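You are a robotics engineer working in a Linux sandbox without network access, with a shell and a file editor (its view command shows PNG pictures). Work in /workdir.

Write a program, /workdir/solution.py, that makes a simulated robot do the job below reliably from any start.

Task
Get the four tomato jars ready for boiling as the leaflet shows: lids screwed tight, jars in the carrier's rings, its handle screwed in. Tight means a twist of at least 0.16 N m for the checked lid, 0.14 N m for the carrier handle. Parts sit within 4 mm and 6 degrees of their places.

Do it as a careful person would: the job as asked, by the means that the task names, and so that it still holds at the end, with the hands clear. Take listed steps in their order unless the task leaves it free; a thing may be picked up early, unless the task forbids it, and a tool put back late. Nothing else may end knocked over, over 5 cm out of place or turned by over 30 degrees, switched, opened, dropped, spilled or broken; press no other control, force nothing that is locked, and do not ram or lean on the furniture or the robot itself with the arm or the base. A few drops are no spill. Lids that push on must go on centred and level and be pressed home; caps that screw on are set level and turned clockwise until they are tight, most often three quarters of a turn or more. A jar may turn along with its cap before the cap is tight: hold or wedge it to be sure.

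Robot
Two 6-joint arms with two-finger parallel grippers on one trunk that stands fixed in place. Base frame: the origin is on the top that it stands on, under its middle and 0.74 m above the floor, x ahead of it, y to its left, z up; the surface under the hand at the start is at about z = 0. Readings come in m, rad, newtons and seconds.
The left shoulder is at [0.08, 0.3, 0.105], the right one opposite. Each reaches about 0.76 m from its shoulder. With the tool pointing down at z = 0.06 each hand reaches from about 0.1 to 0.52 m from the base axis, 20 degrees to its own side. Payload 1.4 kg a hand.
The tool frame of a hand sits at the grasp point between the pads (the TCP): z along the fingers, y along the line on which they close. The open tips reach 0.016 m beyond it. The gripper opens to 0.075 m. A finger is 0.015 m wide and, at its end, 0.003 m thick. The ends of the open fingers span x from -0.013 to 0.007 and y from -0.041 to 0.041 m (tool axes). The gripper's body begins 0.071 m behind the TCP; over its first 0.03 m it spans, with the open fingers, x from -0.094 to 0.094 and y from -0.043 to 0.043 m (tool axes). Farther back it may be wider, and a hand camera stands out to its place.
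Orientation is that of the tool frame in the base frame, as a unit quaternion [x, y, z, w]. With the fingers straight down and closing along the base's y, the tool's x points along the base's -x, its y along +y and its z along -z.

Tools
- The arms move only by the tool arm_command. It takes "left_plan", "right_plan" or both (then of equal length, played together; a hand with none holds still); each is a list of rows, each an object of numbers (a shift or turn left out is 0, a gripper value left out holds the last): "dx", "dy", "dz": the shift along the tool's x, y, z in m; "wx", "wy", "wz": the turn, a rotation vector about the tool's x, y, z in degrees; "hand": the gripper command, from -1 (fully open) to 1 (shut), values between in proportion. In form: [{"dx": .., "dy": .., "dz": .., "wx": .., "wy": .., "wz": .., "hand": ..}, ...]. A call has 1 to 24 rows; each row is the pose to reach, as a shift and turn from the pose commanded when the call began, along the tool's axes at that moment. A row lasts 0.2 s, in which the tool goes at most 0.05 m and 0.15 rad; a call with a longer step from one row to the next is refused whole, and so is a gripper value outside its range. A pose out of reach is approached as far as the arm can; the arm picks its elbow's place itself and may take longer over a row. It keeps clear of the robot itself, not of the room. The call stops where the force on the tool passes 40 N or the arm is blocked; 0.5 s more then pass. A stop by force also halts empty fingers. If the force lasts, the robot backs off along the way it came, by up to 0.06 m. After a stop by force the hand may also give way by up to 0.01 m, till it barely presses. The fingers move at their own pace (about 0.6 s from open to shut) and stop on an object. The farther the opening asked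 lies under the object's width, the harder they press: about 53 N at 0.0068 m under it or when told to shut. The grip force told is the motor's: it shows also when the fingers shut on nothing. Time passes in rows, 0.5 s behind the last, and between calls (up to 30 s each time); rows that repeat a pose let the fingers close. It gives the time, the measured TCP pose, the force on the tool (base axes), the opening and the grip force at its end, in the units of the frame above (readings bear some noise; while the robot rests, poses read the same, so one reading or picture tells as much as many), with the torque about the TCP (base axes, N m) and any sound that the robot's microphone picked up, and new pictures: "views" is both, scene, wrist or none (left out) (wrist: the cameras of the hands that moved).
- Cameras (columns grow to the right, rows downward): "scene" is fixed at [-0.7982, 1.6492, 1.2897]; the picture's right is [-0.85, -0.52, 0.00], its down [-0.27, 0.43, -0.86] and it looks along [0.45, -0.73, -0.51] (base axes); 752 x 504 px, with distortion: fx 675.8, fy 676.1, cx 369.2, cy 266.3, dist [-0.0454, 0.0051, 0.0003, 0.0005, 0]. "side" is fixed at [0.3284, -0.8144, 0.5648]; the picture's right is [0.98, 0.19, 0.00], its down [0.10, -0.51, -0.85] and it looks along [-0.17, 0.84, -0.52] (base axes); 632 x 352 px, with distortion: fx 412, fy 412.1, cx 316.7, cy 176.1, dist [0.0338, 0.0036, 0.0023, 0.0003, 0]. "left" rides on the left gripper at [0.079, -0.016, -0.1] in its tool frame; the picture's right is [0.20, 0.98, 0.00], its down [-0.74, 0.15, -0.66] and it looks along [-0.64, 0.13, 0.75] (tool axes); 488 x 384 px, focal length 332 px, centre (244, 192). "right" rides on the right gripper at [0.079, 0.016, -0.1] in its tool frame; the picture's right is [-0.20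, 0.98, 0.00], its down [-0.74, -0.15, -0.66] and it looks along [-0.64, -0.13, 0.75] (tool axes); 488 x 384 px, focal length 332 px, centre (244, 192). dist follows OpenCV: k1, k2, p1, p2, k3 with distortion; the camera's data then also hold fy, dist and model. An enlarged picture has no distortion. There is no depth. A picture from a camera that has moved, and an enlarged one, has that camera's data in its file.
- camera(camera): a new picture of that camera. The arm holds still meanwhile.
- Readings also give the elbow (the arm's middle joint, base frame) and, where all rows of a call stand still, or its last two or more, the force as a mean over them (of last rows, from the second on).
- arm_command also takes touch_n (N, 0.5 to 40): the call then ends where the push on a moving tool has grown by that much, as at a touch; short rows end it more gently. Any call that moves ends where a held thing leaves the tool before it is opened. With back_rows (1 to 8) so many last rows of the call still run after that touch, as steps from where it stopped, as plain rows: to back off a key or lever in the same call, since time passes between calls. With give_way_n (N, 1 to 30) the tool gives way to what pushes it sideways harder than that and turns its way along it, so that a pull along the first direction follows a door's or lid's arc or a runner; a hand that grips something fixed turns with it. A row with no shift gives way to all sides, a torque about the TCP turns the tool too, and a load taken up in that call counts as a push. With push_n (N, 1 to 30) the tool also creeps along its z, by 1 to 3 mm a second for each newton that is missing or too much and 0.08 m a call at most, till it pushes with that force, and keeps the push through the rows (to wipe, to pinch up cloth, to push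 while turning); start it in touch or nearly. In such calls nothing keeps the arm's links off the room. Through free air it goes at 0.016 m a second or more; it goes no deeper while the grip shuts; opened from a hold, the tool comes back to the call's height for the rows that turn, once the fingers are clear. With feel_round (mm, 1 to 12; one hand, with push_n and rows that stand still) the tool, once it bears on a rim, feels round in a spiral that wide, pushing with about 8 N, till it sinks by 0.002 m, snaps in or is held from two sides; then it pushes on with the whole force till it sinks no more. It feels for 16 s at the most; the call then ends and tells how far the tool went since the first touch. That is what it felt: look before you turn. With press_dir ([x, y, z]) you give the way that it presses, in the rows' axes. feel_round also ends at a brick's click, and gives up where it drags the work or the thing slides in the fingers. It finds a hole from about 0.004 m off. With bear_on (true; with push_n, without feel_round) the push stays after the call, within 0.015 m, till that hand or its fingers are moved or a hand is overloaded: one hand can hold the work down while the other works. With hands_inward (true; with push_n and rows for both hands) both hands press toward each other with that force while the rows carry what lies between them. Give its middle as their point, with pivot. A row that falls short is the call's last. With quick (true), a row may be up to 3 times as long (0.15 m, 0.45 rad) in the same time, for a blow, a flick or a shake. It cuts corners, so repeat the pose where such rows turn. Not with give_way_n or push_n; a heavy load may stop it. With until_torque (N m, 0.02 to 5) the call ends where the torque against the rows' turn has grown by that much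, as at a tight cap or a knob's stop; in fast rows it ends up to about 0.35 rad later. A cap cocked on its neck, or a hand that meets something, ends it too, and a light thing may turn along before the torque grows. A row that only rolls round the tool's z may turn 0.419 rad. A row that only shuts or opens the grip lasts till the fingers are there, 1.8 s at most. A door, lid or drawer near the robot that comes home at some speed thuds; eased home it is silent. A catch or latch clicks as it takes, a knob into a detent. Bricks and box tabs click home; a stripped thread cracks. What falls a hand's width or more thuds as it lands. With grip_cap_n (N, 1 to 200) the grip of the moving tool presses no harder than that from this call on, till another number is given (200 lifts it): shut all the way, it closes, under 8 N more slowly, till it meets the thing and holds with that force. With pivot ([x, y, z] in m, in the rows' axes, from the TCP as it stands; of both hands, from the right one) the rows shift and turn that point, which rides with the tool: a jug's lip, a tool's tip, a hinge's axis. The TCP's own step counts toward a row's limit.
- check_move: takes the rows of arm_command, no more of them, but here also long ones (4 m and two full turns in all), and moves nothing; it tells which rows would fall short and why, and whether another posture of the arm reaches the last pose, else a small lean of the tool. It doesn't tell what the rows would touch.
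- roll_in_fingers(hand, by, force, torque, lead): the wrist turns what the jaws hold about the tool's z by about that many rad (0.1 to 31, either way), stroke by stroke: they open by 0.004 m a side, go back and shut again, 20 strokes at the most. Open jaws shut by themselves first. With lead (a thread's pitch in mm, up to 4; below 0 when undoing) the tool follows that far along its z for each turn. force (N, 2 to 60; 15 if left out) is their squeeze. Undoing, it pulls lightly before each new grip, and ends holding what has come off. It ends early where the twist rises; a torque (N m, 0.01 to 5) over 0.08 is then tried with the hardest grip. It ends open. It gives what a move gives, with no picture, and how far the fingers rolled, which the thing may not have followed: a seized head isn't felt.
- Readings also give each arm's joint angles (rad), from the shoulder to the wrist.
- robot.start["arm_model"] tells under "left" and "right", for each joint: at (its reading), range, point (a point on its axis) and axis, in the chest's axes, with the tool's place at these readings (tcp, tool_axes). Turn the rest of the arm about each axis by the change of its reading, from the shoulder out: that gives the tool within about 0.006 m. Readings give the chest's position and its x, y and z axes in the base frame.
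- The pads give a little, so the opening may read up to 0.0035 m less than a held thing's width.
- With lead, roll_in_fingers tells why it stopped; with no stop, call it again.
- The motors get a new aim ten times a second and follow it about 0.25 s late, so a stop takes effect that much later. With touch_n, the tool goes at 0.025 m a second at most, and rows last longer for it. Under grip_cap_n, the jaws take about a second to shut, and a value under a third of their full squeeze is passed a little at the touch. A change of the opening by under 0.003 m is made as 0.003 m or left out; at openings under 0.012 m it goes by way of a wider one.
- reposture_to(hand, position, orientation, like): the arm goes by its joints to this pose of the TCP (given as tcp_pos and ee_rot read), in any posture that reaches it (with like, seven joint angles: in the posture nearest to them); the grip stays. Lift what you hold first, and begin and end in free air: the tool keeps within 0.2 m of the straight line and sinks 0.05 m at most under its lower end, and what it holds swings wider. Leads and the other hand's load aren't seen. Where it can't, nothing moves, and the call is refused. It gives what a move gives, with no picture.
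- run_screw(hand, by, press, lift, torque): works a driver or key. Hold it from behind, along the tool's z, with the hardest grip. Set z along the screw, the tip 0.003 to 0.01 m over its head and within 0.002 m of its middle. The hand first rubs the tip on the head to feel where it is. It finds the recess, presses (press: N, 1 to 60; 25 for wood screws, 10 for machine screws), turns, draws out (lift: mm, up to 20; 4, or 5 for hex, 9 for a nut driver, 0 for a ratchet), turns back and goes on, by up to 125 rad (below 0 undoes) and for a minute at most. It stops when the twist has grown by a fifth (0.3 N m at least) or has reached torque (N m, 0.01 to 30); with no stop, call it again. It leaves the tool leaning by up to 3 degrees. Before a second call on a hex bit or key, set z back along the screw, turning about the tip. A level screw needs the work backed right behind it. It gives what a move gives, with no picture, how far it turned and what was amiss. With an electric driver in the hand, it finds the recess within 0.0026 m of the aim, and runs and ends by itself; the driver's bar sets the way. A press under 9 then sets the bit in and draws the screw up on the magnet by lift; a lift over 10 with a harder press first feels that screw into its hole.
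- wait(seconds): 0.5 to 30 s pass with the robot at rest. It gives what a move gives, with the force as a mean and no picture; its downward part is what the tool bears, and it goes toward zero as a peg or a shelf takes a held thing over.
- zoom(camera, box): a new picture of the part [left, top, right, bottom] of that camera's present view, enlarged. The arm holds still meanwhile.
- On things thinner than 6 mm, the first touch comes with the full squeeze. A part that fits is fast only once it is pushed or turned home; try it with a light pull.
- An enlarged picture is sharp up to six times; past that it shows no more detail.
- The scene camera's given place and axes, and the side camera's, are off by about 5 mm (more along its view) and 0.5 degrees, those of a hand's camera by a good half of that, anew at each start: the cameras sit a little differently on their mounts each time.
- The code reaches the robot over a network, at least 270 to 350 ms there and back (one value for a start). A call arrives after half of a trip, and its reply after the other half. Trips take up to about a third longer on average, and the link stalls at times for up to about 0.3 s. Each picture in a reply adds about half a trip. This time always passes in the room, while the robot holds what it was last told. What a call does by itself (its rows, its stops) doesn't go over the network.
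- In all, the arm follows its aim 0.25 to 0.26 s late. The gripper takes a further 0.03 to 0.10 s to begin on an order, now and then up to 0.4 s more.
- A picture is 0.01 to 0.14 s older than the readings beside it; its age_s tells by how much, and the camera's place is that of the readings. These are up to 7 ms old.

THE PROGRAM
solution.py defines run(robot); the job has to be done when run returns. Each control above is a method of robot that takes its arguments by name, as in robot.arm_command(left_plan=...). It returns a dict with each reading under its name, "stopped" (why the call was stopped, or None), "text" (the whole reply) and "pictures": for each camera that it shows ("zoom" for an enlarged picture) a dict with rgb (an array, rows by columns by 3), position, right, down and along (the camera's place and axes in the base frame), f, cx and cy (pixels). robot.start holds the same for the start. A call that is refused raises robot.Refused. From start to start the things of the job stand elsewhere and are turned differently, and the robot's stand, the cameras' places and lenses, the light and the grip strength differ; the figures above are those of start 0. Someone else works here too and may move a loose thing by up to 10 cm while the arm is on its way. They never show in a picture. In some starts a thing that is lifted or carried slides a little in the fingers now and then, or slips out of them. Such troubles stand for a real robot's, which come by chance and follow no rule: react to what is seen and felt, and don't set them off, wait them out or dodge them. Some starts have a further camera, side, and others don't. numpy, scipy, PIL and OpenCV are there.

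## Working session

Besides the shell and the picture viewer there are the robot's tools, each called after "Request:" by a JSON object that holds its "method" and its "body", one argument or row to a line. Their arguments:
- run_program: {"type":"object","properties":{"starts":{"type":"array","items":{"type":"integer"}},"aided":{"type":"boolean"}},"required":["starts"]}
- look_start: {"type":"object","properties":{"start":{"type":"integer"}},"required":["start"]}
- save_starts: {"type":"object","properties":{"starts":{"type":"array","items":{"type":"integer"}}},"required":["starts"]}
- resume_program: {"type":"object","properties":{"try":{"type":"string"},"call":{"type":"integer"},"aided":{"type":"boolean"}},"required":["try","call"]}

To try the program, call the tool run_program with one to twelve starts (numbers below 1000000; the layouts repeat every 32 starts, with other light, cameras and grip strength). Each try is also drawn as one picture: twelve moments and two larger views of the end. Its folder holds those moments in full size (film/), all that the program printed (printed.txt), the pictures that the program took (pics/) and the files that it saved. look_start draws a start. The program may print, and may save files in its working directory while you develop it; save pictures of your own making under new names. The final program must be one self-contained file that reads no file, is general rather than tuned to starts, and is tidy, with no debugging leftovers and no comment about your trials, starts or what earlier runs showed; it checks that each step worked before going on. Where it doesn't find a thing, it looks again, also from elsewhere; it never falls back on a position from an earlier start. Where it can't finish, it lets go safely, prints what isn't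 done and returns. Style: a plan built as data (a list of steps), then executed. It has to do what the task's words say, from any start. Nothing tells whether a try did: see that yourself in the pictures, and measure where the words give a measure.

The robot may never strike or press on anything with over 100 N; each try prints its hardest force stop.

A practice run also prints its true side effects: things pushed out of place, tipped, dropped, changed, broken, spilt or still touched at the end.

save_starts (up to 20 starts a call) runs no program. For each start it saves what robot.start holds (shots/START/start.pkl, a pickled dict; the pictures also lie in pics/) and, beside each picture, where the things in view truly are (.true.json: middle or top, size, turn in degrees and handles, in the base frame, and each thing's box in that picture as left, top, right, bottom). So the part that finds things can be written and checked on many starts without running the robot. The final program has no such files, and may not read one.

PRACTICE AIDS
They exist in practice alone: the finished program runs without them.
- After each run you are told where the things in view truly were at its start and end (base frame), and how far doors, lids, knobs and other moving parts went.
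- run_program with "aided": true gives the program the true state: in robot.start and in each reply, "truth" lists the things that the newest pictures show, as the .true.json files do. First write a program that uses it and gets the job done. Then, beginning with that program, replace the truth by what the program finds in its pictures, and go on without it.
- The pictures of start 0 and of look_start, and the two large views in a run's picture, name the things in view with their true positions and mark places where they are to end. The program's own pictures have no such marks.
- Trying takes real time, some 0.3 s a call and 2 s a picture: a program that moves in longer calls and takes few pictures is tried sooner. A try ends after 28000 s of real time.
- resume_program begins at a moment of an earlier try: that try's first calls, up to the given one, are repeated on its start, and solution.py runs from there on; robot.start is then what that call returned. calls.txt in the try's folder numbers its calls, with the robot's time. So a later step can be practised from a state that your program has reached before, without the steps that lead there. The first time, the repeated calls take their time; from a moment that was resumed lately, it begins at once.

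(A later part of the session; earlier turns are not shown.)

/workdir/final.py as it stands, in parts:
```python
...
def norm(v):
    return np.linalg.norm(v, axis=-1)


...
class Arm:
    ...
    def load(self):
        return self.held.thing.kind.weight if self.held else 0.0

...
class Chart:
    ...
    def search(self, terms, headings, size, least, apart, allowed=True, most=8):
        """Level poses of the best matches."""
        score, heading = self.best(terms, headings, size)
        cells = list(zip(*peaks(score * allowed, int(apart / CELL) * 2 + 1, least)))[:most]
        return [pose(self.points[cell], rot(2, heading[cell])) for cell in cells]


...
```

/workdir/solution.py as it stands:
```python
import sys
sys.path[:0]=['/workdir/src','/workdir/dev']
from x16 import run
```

Request:
{"method": "run_program", "body": {
  "starts": [96031,96004,100,101,107,110,116,123,120,114],
  "aided": true
}}

```text
start 96031: the program ran to its end; ended at 1845 s after 886 calls; force stops 0; side effects: none; picture: runs/053_start96031/film.png
truly, at the start (base frame, m): jar carrier middle [0.375, 0.021, 0.016], turned 93.0 degrees; tomato jar middle [0.302, 0.328, 0.051], turned -156.0 degrees; tomato jar middle [0.282, 0.11, 0.027], turned 158.0 degrees; tomato jar middle [0.43, 0.351, 0.051], turned 10.0 degrees; tomato jar middle [0.386, 0.19, 0.051], turned 2.0 degrees; checked lid middle [0.235, -0.126, 0.016], turned -10.0 degrees; checked lid middle [0.232, -0.279, 0.016], turned 55.0 degrees; checked lid middle [0.443, -0.126, 0.015], turned -56.0 degrees; checked lid middle [0.388, -0.287, 0.016], turned -107.0 degrees; carrier handle middle [0.342, -0.178, 0.024], turned 92.0 degrees; jar board middle [0.342, 0.284, 0.005], turned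 -88.0 degrees; lid board middle [0.335, -0.223, 0.011], turned -90.0 degrees; trivet base middle [0.575, 0.367, 0.011], turned -90.0 degrees; preserves leaflet middle [0.595, 0.027, 0.133], turned -90.0 degrees
truly, at the end (base frame, m): jar carrier middle [0.375, 0.021, 0.016], turned 93.0 degrees; tomato jar middle [0.413, 0.062, 0.05], turned -92.0 degrees; tomato jar middle [0.338, -0.021, 0.05], turned -176.0 degrees; tomato jar middle [0.332, 0.061, 0.05], turned -83.0 degrees; tomato jar middle [0.419, -0.019, 0.05], turned 129.0 degrees; checked lid middle [0.235, -0.126, 0.016], turned -10.0 degrees; checked lid middle [0.232, -0.279, 0.016], turned 55.0 degrees; checked lid middle [0.458, -0.121, 0.012], turned -60.0 degrees; checked lid middle [0.388, -0.287, 0.016], turned -107.0 degrees; carrier handle middle [0.336, -0.182, 0.024], turned 20.0 degrees; jar board middle [0.342, 0.284, 0.005], turned -88.0 degrees; lid board middle [0.335, -0.223, 0.011], turned -90.0 degrees
Trying to stand jar 1 in its ring: the jar slipped out of the fingers.
Trying to stand jar 1 in its ring: dropped.
Trying to stand jar 2 in its ring: dropped.
Trying to stand jar 3 in its ring: dropped.
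Trying to clear the left hand: a move was refused: row 2 steps farther than a row can; nothing moved.
Trying to stand jar 4 in its ring: the jar slipped out of the fingers.
Trying to stand jar 4 in its ring: dropped.
All done.
t 1844 cpu 250

start 96004: the program ran to its end; ended at 1468 s after 688 calls; force stops 0; side effects: none; picture: runs/053_start96004/film.png
truly, at the start (base frame, m): jar carrier middle [0.312, 0.121, 0.016], turned -104.0 degrees; tomato jar middle [0.313, 0.539, 0.027], turned 0.0 degrees; tomato jar middle [0.217, 0.339, 0.051], turned -147.0 degrees; tomato jar middle [0.311, 0.339, 0.051], turned 139.0 degrees; tomato jar middle [0.418, 0.333, 0.051], turned 46.0 degrees; checked lid middle [0.361, -0.068, 0.016], turned -172.0 degrees; checked lid middle [0.201, -0.223, 0.012], turned -94.0 degrees; checked lid middle [0.446, -0.075, 0.016], turned 74.0 degrees; checked lid middle [0.393, -0.218, 0.016], turned 130.0 degrees; carrier handle middle [0.46, -0.173, 0.024], turned 96.0 degrees; jar board middle [0.323, 0.369, 0.005], turned -93.0 degrees; lid board middle [0.335, -0.123, 0.011], turned -90.0 degrees; preserves leaflet middle [0.595, 0.127, 0.133], turned -90.0 degrees; trivet base middle [0.575, 0.467, 0.011], turned -90.0 degrees
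truly, at the end (base frame, m): jar carrier middle [0.313, 0.122, 0.016], turned -105.0 degrees; tomato jar middle [0.283, 0.171, 0.05], turned -119.0 degrees; tomato jar middle [0.362, 0.151, 0.05], turned -106.0 degrees; tomato jar middle [0.341, 0.072, 0.05], turned 168.0 degrees; tomato jar middle [0.263, 0.091, 0.05], turned -38.0 degrees; checked lid middle [0.361, -0.068, 0.016], turned -172.0 degrees; checked lid middle [0.201, -0.223, 0.012], turned -94.0 degrees; checked lid middle [0.446, -0.075, 0.016], turned 74.0 degrees; checked lid middle [0.393, -0.218, 0.016], turned 130.0 degrees; carrier handle middle [0.46, -0.173, 0.024], turned 96.0 degrees; jar board middle [0.323, 0.369, 0.005], turned -93.0 degrees; lid board middle [0.335, -0.123, 0.011], turned -90.0 degrees
Trying to stand jar 1 in its ring: dropped.
Trying to stand jar 2 in its ring: dropped.
Trying to stand jar 3 in its ring: dropped.
Trying to stand jar 4 in its ring: dropped.
All done.
t 1468 cpu 184

start 100: the program ran to its end; ended at 1877 s after 792 calls; force stops 0; side effects: none; picture: runs/053_start100/film.png
truly, at the start (base frame, m): jar carrier middle [0.312, 0.121, 0.016], turned -104.0 degrees; tomato jar middle [0.313, 0.539, 0.027], turned 0.0 degrees; tomato jar middle [0.217, 0.339, 0.051], turned -147.0 degrees; tomato jar middle [0.311, 0.339, 0.051], turned 139.0 degrees; tomato jar middle [0.418, 0.333, 0.051], turned 46.0 degrees; checked lid middle [0.361, -0.068, 0.016], turned -172.0 degrees; checked lid middle [0.201, -0.223, 0.012], turned -94.0 degrees; checked lid middle [0.446, -0.075, 0.016], turned 74.0 degrees; checked lid middle [0.393, -0.218, 0.016], turned 130.0 degrees; carrier handle middle [0.46, -0.173, 0.024],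 turned 96.0 degrees; jar board middle [0.323, 0.369, 0.005], turned -93.0 degrees; lid board middle [0.335, -0.123, 0.011], turned -90.0 degrees; preserves leaflet middle [0.595, 0.127, 0.133], turned -90.0 degrees; trivet base middle [0.575, 0.467, 0.011], turned -90.0 degrees
truly, at the end (base frame, m): jar carrier middle [0.312, 0.12, 0.016], turned -104.0 degrees; tomato jar middle [0.261, 0.09, 0.05], turned 55.0 degrees; tomato jar middle [0.341, 0.07, 0.05], turned -104.0 degrees; tomato jar middle [0.285, 0.17, 0.05], turned 40.0 degrees; tomato jar middle [0.363, 0.151, 0.05], turned 48.0 degrees; checked lid middle [0.361, -0.068, 0.016], turned -172.0 degrees; checked lid middle [0.201, -0.223, 0.012], turned -94.0 degrees; checked lid middle [0.448, -0.078, 0.016], turned 75.0 degrees; checked lid middle [0.393, -0.218, 0.016], turned 130.0 degrees; carrier handle middle [0.53, -0.162, 0.014], turned -167.0 degrees; jar board middle [0.323, 0.369, 0.005], turned -93.0 degrees; lid board middle [0.335, -0.123, 0.011], turned -90.0 degrees
Trying to stand jar 1 in its ring: dropped.
Trying to stand jar 2 in its ring: dropped.
Trying to stand jar 3 in its ring: dropped.
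Trying to stand jar 4 in its ring: dropped.
All done.
t 1877 cpu 337

start 101: the program ran to its end; ended at 2034 s after 903 calls; force stops 0; side effects: none; picture: runs/053_start101/film.png
truly, at the start (base frame, m): jar carrier middle [0.35, 0.117, 0.016], turned -69.0 degrees; tomato jar middle [0.215, 0.48, 0.051], turned 96.0 degrees; tomato jar middle [0.236, 0.305, 0.051], turned -85.0 degrees; tomato jar middle [0.343, 0.442, 0.051], turned 93.0 degrees; tomato jar middle [0.345, 0.362, 0.051], turned 75.0 degrees; checked lid middle [0.244, -0.075, 0.016], turned -92.0 degrees; checked lid middle [0.272, -0.216, 0.016], turned -100.0 degrees; checked lid middle [0.362, -0.089, 0.016], turned 59.0 degrees; checked lid middle [0.433, -0.228, 0.014], turned -59.0 degrees; carrier handle middle [0.449, -0.125, 0.02], turned -40.0 degrees; jar board middle [0.337, 0.39, 0.005], turned -86.0 degrees; lid board middle [0.327, -0.128, 0.011], turned -92.0 degrees; preserves leaflet middle [0.595, 0.127, 0.133], turned -90.0 degrees; trivet base middle [0.575, 0.467, 0.011], turned -90.0 degrees; pressure plate middle [0.325, -0.251, -0.244], turned -90.0 degrees; brass washer middle [0.235, -0.253, -0.25], turned -90.0 degrees
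truly, at the end (base frame, m): jar carrier middle [0.351, 0.116, 0.016], turned -69.0 degrees; tomato jar middle [0.375, 0.166, 0.05], turned 90.0 degrees; tomato jar middle [0.301, 0.139, 0.05], turned 18.0 degrees; tomato jar middle [0.328, 0.063, 0.05], turned 28.0 degrees; tomato jar middle [0.403, 0.093, 0.05], turned -177.0 degrees; checked lid middle [0.244, -0.075, 0.016], turned -92.0 degrees; checked lid middle [0.272, -0.216, 0.016], turned -100.0 degrees; checked lid middle [0.362, -0.089, 0.016], turned 59.0 degrees; checked lid middle [0.433, -0.228, 0.014], turned -59.0 degrees; carrier handle middle [0.449, -0.125, 0.02], turned -40.0 degrees; jar board middle [0.337, 0.39, 0.005], turned -86.0 degrees; lid board middle [0.327, -0.128, 0.011], turned -92.0 degrees
Trying to stand jar 1 in its ring: the jar slipped out of the fingers.
Trying to stand jar 1 in its ring: the jar slipped out of the fingers.
Trying to stand jar 1 in its ring: the jar slipped out of the fingers.
Trying to stand jar 1 in its ring: dropped.
Trying to stand jar 2 in its ring: dropped.
Trying to stand jar 3 in its ring: dropped.
All done.
t 2034 cpu 306

start 107: the program ran to its end; ended at 1465 s after 745 calls; force stops 0; side effects: none; picture: runs/053_start107/film.png
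truly, at the start (base frame, m): jar carrier middle [0.358, 0.097, 0.016], turned -179.0 degrees; tomato jar middle [0.241, 0.424, 0.051], turned -103.0 degrees; tomato jar middle [0.293, 0.268, 0.051], turned 95.0 degrees; tomato jar middle [0.346, 0.383, 0.051], turned 116.0 degrees; tomato jar middle [0.375, 0.285, 0.051], turned 135.0 degrees; checked lid middle [0.206, -0.128, 0.014], turned -69.0 degrees; checked lid middle [0.219, -0.241, 0.015], turned 7.0 degrees; checked lid middle [0.359, -0.121, 0.016], turned -116.0 degrees; checked lid middle [0.441, -0.233, 0.016], turned 125.0 degrees; carrier handle middle [0.276, -0.088, 0.02], turned 100.0 degrees; jar board middle [0.325, 0.339, 0.005], turned -81.0 degrees; lid board middle [0.344, -0.163, 0.011], turned -91.0 degrees; trivet base middle [0.575, 0.417, 0.011], turned -90.0 degrees; preserves leaflet middle [0.598, 0.021, 0.133], turned -90.0 degrees
truly, at the end (base frame, m): jar carrier middle [0.358, 0.097, 0.016], turned -179.0 degrees; tomato jar middle [0.318, 0.138, 0.05], turned 163.0 degrees; tomato jar middle [0.401, 0.058, 0.05], turned 90.0 degrees; tomato jar middle [0.319, 0.056, 0.05], turned -71.0 degrees; tomato jar middle [0.398, 0.137, 0.05], turned -105.0 degrees; checked lid middle [0.205, -0.128, 0.014], turned -69.0 degrees; checked lid middle [0.219, -0.241, 0.015], turned 7.0 degrees; checked lid middle [0.359, -0.121, 0.016], turned -116.0 degrees; checked lid middle [0.441, -0.233, 0.016], turned 125.0 degrees; carrier handle middle [0.276, -0.088, 0.02], turned 101.0 degrees; jar board middle [0.325, 0.339, 0.005], turned -81.0 degrees; lid board middle [0.344, -0.163, 0.011], turned -91.0 degrees
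Trying to stand jar 1 in its ring: dropped.
Trying to stand jar 2 in its ring: dropped.
Trying to stand jar 3 in its ring: dropped.
Trying to stand jar 4 in its ring: found no way to bring the jar to its place.
Trying to stand jar 4 in its ring: dropped.
All done.
t 1465 cpu 184

start 110: the program ran to its end; ended at 1930 s after 952 calls; force stops 0; side effects: none; picture: runs/053_start110/film.png
truly, at the start (base frame, m): jar carrier middle [0.335, 0.026, 0.016], turned -90.0 degrees; tomato jar middle [0.255, 0.371, 0.051], turned 6.0 degrees; tomato jar middle [0.26, 0.255, 0.051], turned 37.0 degrees; tomato jar middle [0.388, 0.234, 0.051], turned 113.0 degrees; tomato jar middle [0.252, 0.137, 0.028], turned 152.0 degrees; checked lid middle [0.454, -0.325, 0.014], turned 104.0 degrees; checked lid middle [0.264, -0.225, 0.016], turned 173.0 degrees; checked lid middle [0.418, -0.127, 0.016], turned 25.0 degrees; checked lid middle [0.354, -0.221, 0.016], turned 130.0 degrees; carrier handle middle [0.374, -0.325, 0.02], turned -76.0 degrees; jar board middle [0.327, 0.281, 0.005], turned -90.0 degrees; lid board middle [0.348, -0.224, 0.011], turned -88.0 degrees; trivet base middle [0.575, 0.367, 0.011], turned -90.0 degrees; preserves leaflet middle [0.595, 0.027, 0.133], turned -90.0 degrees
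truly, at the end (base frame, m): jar carrier middle [0.335, 0.026, 0.016], turned -90.0 degrees; tomato jar middle [0.376, 0.066, 0.05], turned 51.0 degrees; tomato jar middle [0.296, 0.065, 0.05], turned 74.0 degrees; tomato jar middle [0.297, -0.015, 0.05], turned 132.0 degrees; tomato jar middle [0.377, -0.013, 0.05], turned 146.0 degrees; checked lid middle [0.455, -0.326, 0.014], turned 104.0 degrees; checked lid middle [0.264, -0.225, 0.016], turned 173.0 degrees; checked lid middle [0.418, -0.127, 0.016], turned 25.0 degrees; checked lid middle [0.354, -0.222, 0.016], turned 130.0 degrees; carrier handle middle [0.374, -0.325, 0.02], turned -77.0 degrees; jar board middle [0.327, 0.281, 0.005], turned -90.0 degrees; lid board middle [0.348, -0.224, 0.011], turned -88.0 degrees
Trying to stand jar 1 in its ring: dropped.
Trying to stand jar 2 in its ring: dropped.
Trying to stand jar 3 in its ring: dropped.
Trying to stand jar 4 in its ring: dropped.
All done.
t 1930 cpu 198

start 116: the program ran to its end; ended at 2075 s after 923 calls; force stops 0; side effects: none; picture: runs/053_start116/film.png
truly, at the start (base frame, m): jar carrier middle [0.237, -0.098, 0.016], turned -84.0 degrees; tomato jar middle [0.226, 0.243, 0.051], turned 41.0 degrees; tomato jar middle [0.149, 0.028, 0.027], turned 132.0 degrees; tomato jar middle [0.339, 0.339, 0.027], turned 0.0 degrees; tomato jar middle [0.335, 0.201, 0.051], turned 174.0 degrees; checked lid middle [0.202, -0.274, 0.014], turned -20.0 degrees; checked lid middle [0.284, -0.424, 0.016], turned -8.0 degrees; checked lid middle [0.33, -0.287, 0.016], turned 61.0 degrees; checked lid middle [0.432, -0.408, 0.016], turned -77.0 degrees; carrier handle middle [0.423, -0.255, 0.019], turned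 159.0 degrees; lid board middle [0.34, -0.329, 0.011], turned -89.0 degrees; jar board middle [0.335, 0.177, 0.005], turned -90.0 degrees; trivet base middle [0.575, 0.267, 0.011], turned -90.0 degrees; preserves leaflet middle [0.591, -0.095, 0.133], turned -92.0 degrees; hoop board middle [0.215, -0.363, -0.26], turned -90.0 degrees; stave board middle [0.215, 0.217, -0.252], turned -90.0 degrees
truly, at the end (base frame, m): jar carrier middle [0.237, -0.097, 0.016], turned -84.0 degrees; tomato jar middle [0.199, -0.141, 0.05], turned -3.0 degrees; tomato jar middle [0.28, -0.133, 0.05], turned -96.0 degrees; tomato jar middle [0.191, -0.06, 0.05], turned -31.0 degrees; tomato jar middle [0.272, -0.052, 0.05], turned -95.0 degrees; checked lid middle [0.202, -0.274, 0.014], turned -20.0 degrees; checked lid middle [0.284, -0.425, 0.016], turned -8.0 degrees; checked lid middle [0.33, -0.287, 0.016], turned 61.0 degrees; checked lid middle [0.432, -0.408, 0.016], turned -77.0 degrees; carrier handle middle [0.45, -0.257, 0.019], turned -7.0 degrees; lid board middle [0.34, -0.33, 0.011], turned -89.0 degrees; jar board middle [0.335, 0.177, 0.005], turned -90.0 degrees
Trying to stand jar 1 in its ring: dropped.
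Trying to stand jar 2 in its ring: dropped.
Trying to stand jar 3 in its ring: dropped.
Trying to stand jar 4 in its ring: dropped.
All done.
t 2075 cpu 284

start 123: the program ran to its end; ended at 1576 s after 760 calls; force stops 0; side effects: none; picture: runs/053_start123/film.png
truly, at the start (base frame, m): jar carrier middle [0.239, 0.116, 0.016], turned 176.0 degrees; tomato jar middle [0.264, 0.544, 0.027], turned -177.0 degrees; tomato jar middle [0.207, 0.355, 0.051], turned 180.0 degrees; tomato jar middle [0.423, 0.42, 0.051], turned -86.0 degrees; tomato jar middle [0.385, 0.308, 0.051], turned 90.0 degrees; checked lid middle [0.216, -0.059, 0.016], turned 141.0 degrees; checked lid middle [0.059, -0.108, 0.006], turned 178.0 degrees; checked lid middle [0.352, -0.124, 0.016], turned 140.0 degrees; checked lid middle [0.37, -0.214, 0.016], turned 138.0 degrees; carrier handle middle [0.432, -0.022, 0.019], turned 58.0 degrees; jar board middle [0.335, 0.377, 0.005], turned -90.0 degrees; lid board middle [0.335, -0.123, 0.011], turned -90.0 degrees; preserves leaflet middle [0.593, 0.152, 0.133], turned -90.0 degrees; trivet base middle [0.575, 0.467, 0.011], turned -90.0 degrees; stave board middle [0.215, 0.417, -0.252], turned -90.0 degrees
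truly, at the end (base frame, m): jar carrier middle [0.239, 0.116, 0.016], turned 176.0 degrees; tomato jar middle [0.2, 0.16, 0.05], turned 55.0 degrees; tomato jar middle [0.275, 0.073, 0.05], turned -78.0 degrees; tomato jar middle [0.197, 0.079, 0.05], turned -64.0 degrees; tomato jar middle [0.282, 0.155, 0.05], turned -79.0 degrees; checked lid middle [0.216, -0.059, 0.016], turned 141.0 degrees; checked lid middle [0.059, -0.108, 0.006], turned 178.0 degrees; checked lid middle [0.352, -0.124, 0.016], turned 140.0 degrees; checked lid middle [0.37, -0.214, 0.016], turned 138.0 degrees; carrier handle middle [0.434, -0.023, 0.019], turned -10.0 degrees; jar board middle [0.335, 0.377, 0.005], turned -90.0 degrees; lid board middle [0.335, -0.123, 0.011], turned -90.0 degrees
Trying to stand jar 1 in its ring: dropped.
Trying to stand jar 2 in its ring: dropped.
Trying to stand jar 3 in its ring: dropped.
Trying to stand jar 4 in its ring: dropped.
All done.
t 1576 cpu 166

start 120: the program ran to its end; ended at 1331 s after 665 calls; force stops 0; side effects: none; picture: runs/053_start120/film.png
truly, at the start (base frame, m): jar carrier middle [0.24, 0.146, 0.016], turned -86.0 degrees; tomato jar middle [0.231, 0.463, 0.051], turned -155.0 degrees; tomato jar middle [0.226, 0.377, 0.051], turned 163.0 degrees; tomato jar middle [0.356, 0.466, 0.051], turned -32.0 degrees; tomato jar middle [0.415, 0.315, 0.051], turned -56.0 degrees; checked lid middle [0.291, -0.052, 0.016], turned 61.0 degrees; checked lid middle [0.155, -0.102, 0.006], turned 171.0 degrees; checked lid middle [0.388, -0.047, 0.016], turned 62.0 degrees; checked lid middle [0.345, -0.228, 0.016], turned 141.0 degrees; carrier handle middle [0.473, -0.21, 0.015], turned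 -31.0 degrees; lid board middle [0.341, -0.132, 0.011], turned -88.0 degrees; jar board middle [0.321, 0.403, 0.005], turned -96.0 degrees; trivet base middle [0.575, 0.467, 0.011], turned -90.0 degrees
truly, at the end (base frame, m): jar carrier middle [0.239, 0.146, 0.016], turned -86.0 degrees; tomato jar middle [0.279, 0.189, 0.05], turned 2.0 degrees; tomato jar middle [0.284, 0.107, 0.05], turned -20.0 degrees; tomato jar middle [0.197, 0.182, 0.05], turned 164.0 degrees; tomato jar middle [0.202, 0.102, 0.05], turned -99.0 degrees; checked lid middle [0.291, -0.052, 0.016], turned 61.0 degrees; checked lid middle [0.155, -0.102, 0.006], turned 171.0 degrees; checked lid middle [0.388, -0.047, 0.016], turned 62.0 degrees; checked lid middle [0.345, -0.228, 0.016], turned 141.0 degrees; carrier handle middle [0.473, -0.21, 0.015], turned -31.0 degrees; jar board middle [0.321, 0.403, 0.005], turned -96.0 degrees; lid board middle [0.341, -0.132, 0.011], turned -88.0 degrees
Trying to stand jar 1 in its ring: dropped.
Trying to stand jar 2 in its ring: dropped.
Trying to stand jar 3 in its ring: dropped.
Trying to stand jar 4 in its ring: dropped.
All done.
t 1331 cpu 150

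start 114: the program ran to its end; ended at 2019 s after 894 calls; force stops 0; side effects: none; picture: runs/053_start114/film.png
truly, at the start (base frame, m): jar carrier middle [0.282, 0.135, 0.016], turned -168.0 degrees; tomato jar middle [0.224, 0.417, 0.051], turned -19.0 degrees; tomato jar middle [0.249, 0.314, 0.051], turned 152.0 degrees; tomato jar middle [0.42, 0.446, 0.051], turned 8.0 degrees; tomato jar middle [0.425, 0.322, 0.051], turned -114.0 degrees; checked lid middle [0.247, -0.092, 0.016], turned -90.0 degrees; checked lid middle [0.189, -0.183, 0.013], turned -25.0 degrees; checked lid middle [0.337, -0.092, 0.016], turned -50.0 degrees; checked lid middle [0.472, -0.145, 0.013], turned -96.0 degrees; carrier handle middle [0.439, -0.227, 0.019], turned -6.0 degrees; jar board middle [0.323, 0.4, 0.005], turned -78.0 degrees; lid board middle [0.332, -0.142, 0.011], turned -90.0 degrees; preserves leaflet middle [0.595, 0.127, 0.133], turned -90.0 degrees; trivet base middle [0.575, 0.467, 0.011], turned -90.0 degrees
truly, at the end (base frame, m): jar carrier middle [0.283, 0.137, 0.016], turned -168.0 degrees; tomato jar middle [0.252, 0.091, 0.05], turned -141.0 degrees; tomato jar middle [0.234, 0.168, 0.05], turned -59.0 degrees; tomato jar middle [0.313, 0.185, 0.05], turned -100.0 degrees; tomato jar middle [0.33, 0.105, 0.05], turned -11.0 degrees; checked lid middle [0.247, -0.092, 0.016], turned -90.0 degrees; checked lid middle [0.189, -0.183, 0.013], turned -25.0 degrees; checked lid middle [0.337, -0.092, 0.016], turned -50.0 degrees; checked lid middle [0.472, -0.145, 0.013], turned -96.0 degrees; carrier handle middle [0.439, -0.227, 0.019], turned -6.0 degrees; jar board middle [0.323, 0.4, 0.005], turned -78.0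 degrees; lid board middle [0.332, -0.142, 0.011], turned -90.0 degrees
Trying to stand jar 1 in its ring: dropped.
Trying to stand jar 2 in its ring: dropped.
Trying to stand jar 2 in its ring: the jar slipped out of the fingers.
Trying to stand jar 2 in its ring: the jar slipped out of the fingers.
Trying to stand jar 3 in its ring: dropped.
Trying to stand jar 3 in its ring: the jar did not come to rest where it should.
Trying to put the jar down: the left arm has no room for the jar.
Trying to put the jar down: the left arm has no room for the jar.
Trying to put the jar down: the jar did not come to rest where it should.
Trying to put the jar down: the jar did not come to rest where it should.
Trying to put the jar down: the left arm has no room for the jar.
Trying to put the jar down: the left arm has no room for the jar.
Trying to put the jar down: the jar did not come to rest where it should.
Trying to put the jar down: the jar did not come to rest where it should.
All done.
t 2019 cpu 382
```

```bash
cd /workdir && python3 - <<'E'
import glob,re,ast
for f in sorted(glob.glob('runs/053_*/notes.txt')):
    L=open(f).read().split('\n');out=[]
    for i,l in enumerate(L):
        if ' DROP ' in l:
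            J=ast.literal_eval(l[l.index('['):]);odd=[(c[2],t) for c,t in J if (t>2 and c[2]>30) or c[2]>52 or (t>2 and 0)]
            p=next((m for m in L[i:] if ' plan jar' in m or ' confirm ' in m),'')
            out.append(f"{odd} {'conf' if ' confirm ' in p else re.search(r'jar.[^]]*. t\S+',p)[0][3:]+' '+re.search(r'tt\d+',p)[0]}")
    print(f[9:-10],' | '.join(out))
E
echo; grep -B4 -A2 "row 2 steps" runs/053_start96031/notes.txt | cut -c1-200; echo; grep -B9 -A14 -m1 "did not come to rest" runs/053_start114/notes.txt | cut -c1-230
```

```text
start100 [(38, 89)] [217 338  53] t0 tt0 | [(57, 94), (38, 89)] [361 147  57] t96 tt94 | [(72, 0), (38, 89)] [285  83  75] t1 tt0 | [(72, 0)] [286 144  75] t0 tt0
start101 [(54, 63)] [388  95  57] t65 tt63 | [(54, 65)] [331  78  57] t67 tt65 | [] [326 265  30] t92 tt90
start107 [(54, 64)] [406  71  57] t65 tt64 | [(72, 0)] [370 141  74] t0 tt0 | [(54, 67), (52, 6)] [332  49  56] t66 tt67 | [] [211 150  29] t91 tt90
start110 [(72, 0)] [396 -25  74] t0 tt0 | [(31, 86)] [303 -97  33] t85 tt86 | [(31, 86)] [255 372  52] t0 tt0 | [(72, 0)] [315  79  74] t1 tt0
start114 [] [427 323  54] t1 tt0 | [(54, 110)] [229 153  53] t118 tt110 | [(55, 50)] [329 190  54] t102 tt50
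start116 [(57, 94)] [267 -51  59] t94 tt94 | [(31, 86)] [226 244  53] t0 tt0 | [] [208  32  30] t91 tt90 | [] [152  30  31] t91 tt90
start120 [(54, 55)] [280 125  56] t56 tt55 | [(55, 72)] [247 152  57] t73 tt72 | [(72, 0)] [255 176  75] t0 tt0 | [(56, 39)] [210 184  57] t37 tt39
start123 [(58, 90)] [271 107  59] t91 tt90 | [(55, 50)] [272 139  54] t48 tt50 | [(72, 0)] [204 110  75] t4 tt0 | [(54, 70)] [192 168  57] t72 tt70
start96004 [(72, 0)] [365  91  73] t1 tt0 | [] conf | [(55, 70)] [250  86  57] t73 tt70 | [(55, 45)] [291 154  55] t42 tt45
start96031 [(72, 0)] [405   2  74] t0 tt0 | [(72, 0)] [397  79  75] t1 tt0 | [(35, 93)] [204 135  29] t92 tt90 | [(54, 67)] [324  47  57] t68 tt67

 970.1 c465 v167 in hand jar[337 -23 119] t0 h19 err[1.9 0.9 1.9] tt1 ty10 False [ 0.  0. -0.  0.  0.  0.]
 970.1 c466 v168 under [ 1.4 -1.7  0.3] 11.5
 976.2 c472 v168 DROP 24 [((203, 136, 28), 90), ((400, -95, 35), 93), ((413, 62, 50), 0), ((419, -19, 50), 0)]
 976.2 c472 v168 TROUBLE stand jar 3 in its ring dropped
 978.2 c474 v168 TROUBLE clear the left hand a move was refused: row 2 steps farther than a row can; nothing moved
1063.4 c522 v190 carrier [ 0.1 -0.2 -0. ]
1063.4 c522 v190 found lid[ 234 -280   13] t1 h-53 err[ 1.8 -1.2 -2.5] tt0 ty55 0.87

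1458.3 c649 v240 inspect jar[328 190  58] t97 h14 err[-0.9 -0.4  2.8] tt50 ty-62 3 1
1462.8 c651 v241 inspect jar[329 190  54] t102 h14 err[ 0.1 -0.4 -0.6] tt50 ty-62 4 2
1462.8 c651 v241 plan jar[329 190  54] t102 h14 err[ 0.1 -0.4 -0.6] tt50 ty-62 5.16 left 18 [120 -96  28] [-766 -643    0]
1479.1 c653 v242 last look jar[330 189  55] t91 h14 err[ 0.6 -1.2 -0.3] tt50 ty-62 True
1484.0 c655 v242 at grip l[326.8 188.4  54.4] F[-1.6 -0.5  0.7] M0.03 w72.0 g0 off[-0.   0.4  0.6] 0.5deg
1485.2 c656 v242 closed l[326.5 188.3  53.7] F[-2.4  1.3  0.5] M-0.01 w55.9 g52
1493.0 c659 v243 in hand jar[120 -94 168] t90 h-140 err[ 2.1 -0.2 -2.8] tt50 ty151 False [0. 0. 0. 0. 0. 0.]
1500.6 c664 v243 hover l[121.8 -94.3  42.1] F[ 1.8 -3.3 -1.3] M-0.01 w54.9 g48 off[-0.5 -0.3  1.1] 0.2deg
1504.2 c665 v243 down l[122.  -93.9  41.1] F[ 1.6 -3.2  4.5] M-0.04 w54.9 g48 off[-0.3  0.2 14.1] 0.2deg True jar[120 -94 168] t90 h-140 err[  3.1   0.8 123.2] tt49 ty150
1504.2 c665 v243 TROUBLE stand jar 3 in its ring the jar did not come to rest where it should
1506.8 c666 v243 TROUBLE put the jar down the left arm has no room for the jar
1508.2 c667 v243 TROUBLE put the jar down the left arm has no room for the jar
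1517.8 c671 v244 in hand jar[417 255 128] t91 h80 err[0.1 0.5 6.6] tt49 ty12 True [-6.5  0.   1.7  0.  -0.1  0. ]
1524.7 c676 v244 hover l[418.8 249.9  41.8] F[ 2.2 -0.2 19. ] M0.09 w54.6 g46 off[-0.5  0.4  7.3] 0.4deg
1528.3 c677 v244 down l[419.6 249.6  42.9] F[-4.8  1.   4.1] M0.01 w54.6 g47 off[ 0.3  0.1 22.4] 0.2deg True jar[417 255 128] t91 h80 err[-1.9 -0.5 82.6] tt48 ty13
1528.3 c677 v244 TROUBLE put the jar down the jar did not come to rest where it should
1536.1 c680 v245 in hand jar[145  31 163] t91 h-80 err[-0.4  1.2  0.7] tt49 ty-147 False [0. 0. 0. 0. 0. 0.]
1544.6 c686 v245 hover l[144.7  31.2  44.3] F[ 0.4 -2.7  5.6] M-0.04 w54.6 g46 off[ 0.2 -0.5  3.3] 0.1deg
1548.2 c687 v245 down l[145.1  31.4  44.4] F[ 0.3 -1.   2.4] M-0.05 w54.6 g46 off[ 0.6 -0.4 17.5] 0.1deg True jar[145  31 163] t91 h-80 err[  0.6   3.2 117.7] tt48 ty-147
1548.2 c687 v245 TROUBLE put the jar down the jar did not come to rest where it should
1550.8 c688 v245 TROUBLE put the jar down the left arm has no room for the jar
1552.2 c689 v245 TROUBLE put the jar down the left arm has no room for the jar
1557.4 c692 v246 in hand jar[292 328 165] t91 h0 err[-2.8 -0.6  1.9] tt49 ty-67 False [0. 0. 0. 0. 0. 0.]
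1566.6 c699 v246 hover l[291.3 328.9  54.3] F[-3.6  0.5 17.7] M-0.02 w54.6 g46 off[-0.9 -0.1  3.3] 0.2deg
```

```bash
cd /workdir && cat > dev/y11.py <<'E'
import pickle,sys,numpy as np
L=pickle.load(open(f'/workdir/runs/{sys.argv[1]}/log.pkl','rb'));last=None
for e in L:
    for t in e.get('truth') or []:
        if t['name']==sys.argv[2]:
            c=np.array(t['centre'])
            if last is not None and np.linalg.norm(c-last[0])>0.002: print(last[1:],last[0],'->',e['n'],e['time_s'],c)
            last=c,e['n'],e['time_s']
E
python3 dev/y11.py 053_start100 "carrier handle"; python3 dev/y11.py 053_start116 "carrier handle" | tail -3
```

```text
Traceback (most recent call last):
  File "/workdir/dev/y11.py", line 8, in <module>
    last=c,e['n'],e['time_s']
                  ~^^^^^^^^^^
KeyError: 'time_s'
Traceback (most recent call last):
  File "/workdir/dev/y11.py", line 8, in <module>
    last=c,e['n'],e['time_s']
                  ~^^^^^^^^^^
KeyError: 'time_s'
```

```bash
cd /workdir; ls; ls src dev; wc -l src/*; cat dev/build.py
```

```text
__pycache__
dev
final.py
mont.py
pics
runs
shots
solution.py
src
src_044
start0
tools_dump.py
tools_dump2.py
v
dev:
004_start22.pkl
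004_start24.pkl
007_start2.sight
007_start29.sight
007_start3.sight
007_start7.sight
__pycache__
arm0.py
b1.py
b2.py
b3.py
build.py
cam0.py
collect.py
collect2.py
data.py
devrun.py
dv.py
e1.py
e2.py
e3.py
e4.py
ed.py
ev.py
ev2.py
exp.py
final_036.txt
final_043.txt
final_044.txt
fs.py
hh.py
ht.py
ht2.py
jt.py
kin.py
kin0.py
l2.py
lg.py
ll.py
lt.py
mv.py
n1.py
p1.py
p2.py
p3.py
p4.py
p5.py
p6.py
p7.py
p8.py
p9.py
pre.py
pv.py
r1.py
r2.py
r3.py
r4.py
r5.pkl
r5.py
r6.py
r7.py
r8.py
rec.py
rp.py
rubplot.py
st.py
state_0.pkl
state_15.pkl
state_16.pkl
state_20.pkl
state_22.pkl
state_24.pkl
state_27.pkl
state_29.pkl
state_6.pkl
state_8.pkl
sv.py
sv2.py
t1.py
t10.py
t11.py
t12.py
t13.py
t14.py
t15.py
t16.py
t17.py
t18.py
t19.py
t2.py
t20.py
t21.py
t22.py
t23.py
t24.py
t25.py
t26.py
t27.py
t28.py
t29.py
t3.py
t30.py
t31.py
t32.py
t33.py
t34.py
t35.py
t36.py
t37.py
t38.py
t39.py
t39n.py
t4.py
t40.py
t41.py
t42.py
t43.py
t44.py
t45.py
t46.py
t47.py
t48.py
t49.py
t5.py
t50.py
t51.py
t52.py
t53.py
t54.py
t55.py
t6.py
t7.py
t8.py
t9.py
tt.py
u1.py
u2.py
u3.py
u4.py
u5.py
vv.py
x1.py
x10.py
x11.py
x12.py
x13.py
x14.py
x15.py
x16.py
x2.py
x3.py
x4.py
x5.py
x6.py
x7.py
x8.py
x9.py
y1.py
y10.py
y11.py
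y2.py
y3.py
y4.py
y5.py
y6.py
y7.py
y8.py
y9.py

src:
__pycache__
a_geom.py
b_space.py
c_arm.py
d_calib.py
e_see.py
f_find.py
g_cell.py
h_plan.py
i_skill.py
j_main.py
      0 src/__pycache__
    195 src/a_geom.py
    157 src/b_space.py
    239 src/c_arm.py
    161 src/d_calib.py
    269 src/e_see.py
    238 src/f_find.py
    283 src/g_cell.py
    233 src/h_plan.py
    326 src/i_skill.py
    334 src/j_main.py
   2435 total
import glob,sys,re
parts=[]
for f in sorted(glob.glob('/workdir/src/[a-j]_*.py')):
    parts.append(''.join(l for l in open(f) if not l.rstrip().endswith('# DEV')).strip('\n'))
s='\n\n\n'.join(parts)+'\n'
assert 'trace(' not in s
compile(s,'solution.py','exec')
open('/workdir/final.py','w').write(s)
if sys.argv[1]=='final': open('/workdir/solution.py','w').write(s)
else: open('/workdir/solution.py','w').write(f"import sys\nsys.path[:0]=['/workdir/src','/workdir/dev']\nfrom {sys.argv[1]} import run\n")
print(len(s.split('\n')),'lines')wc: src/__pycache__: Is a directory
```

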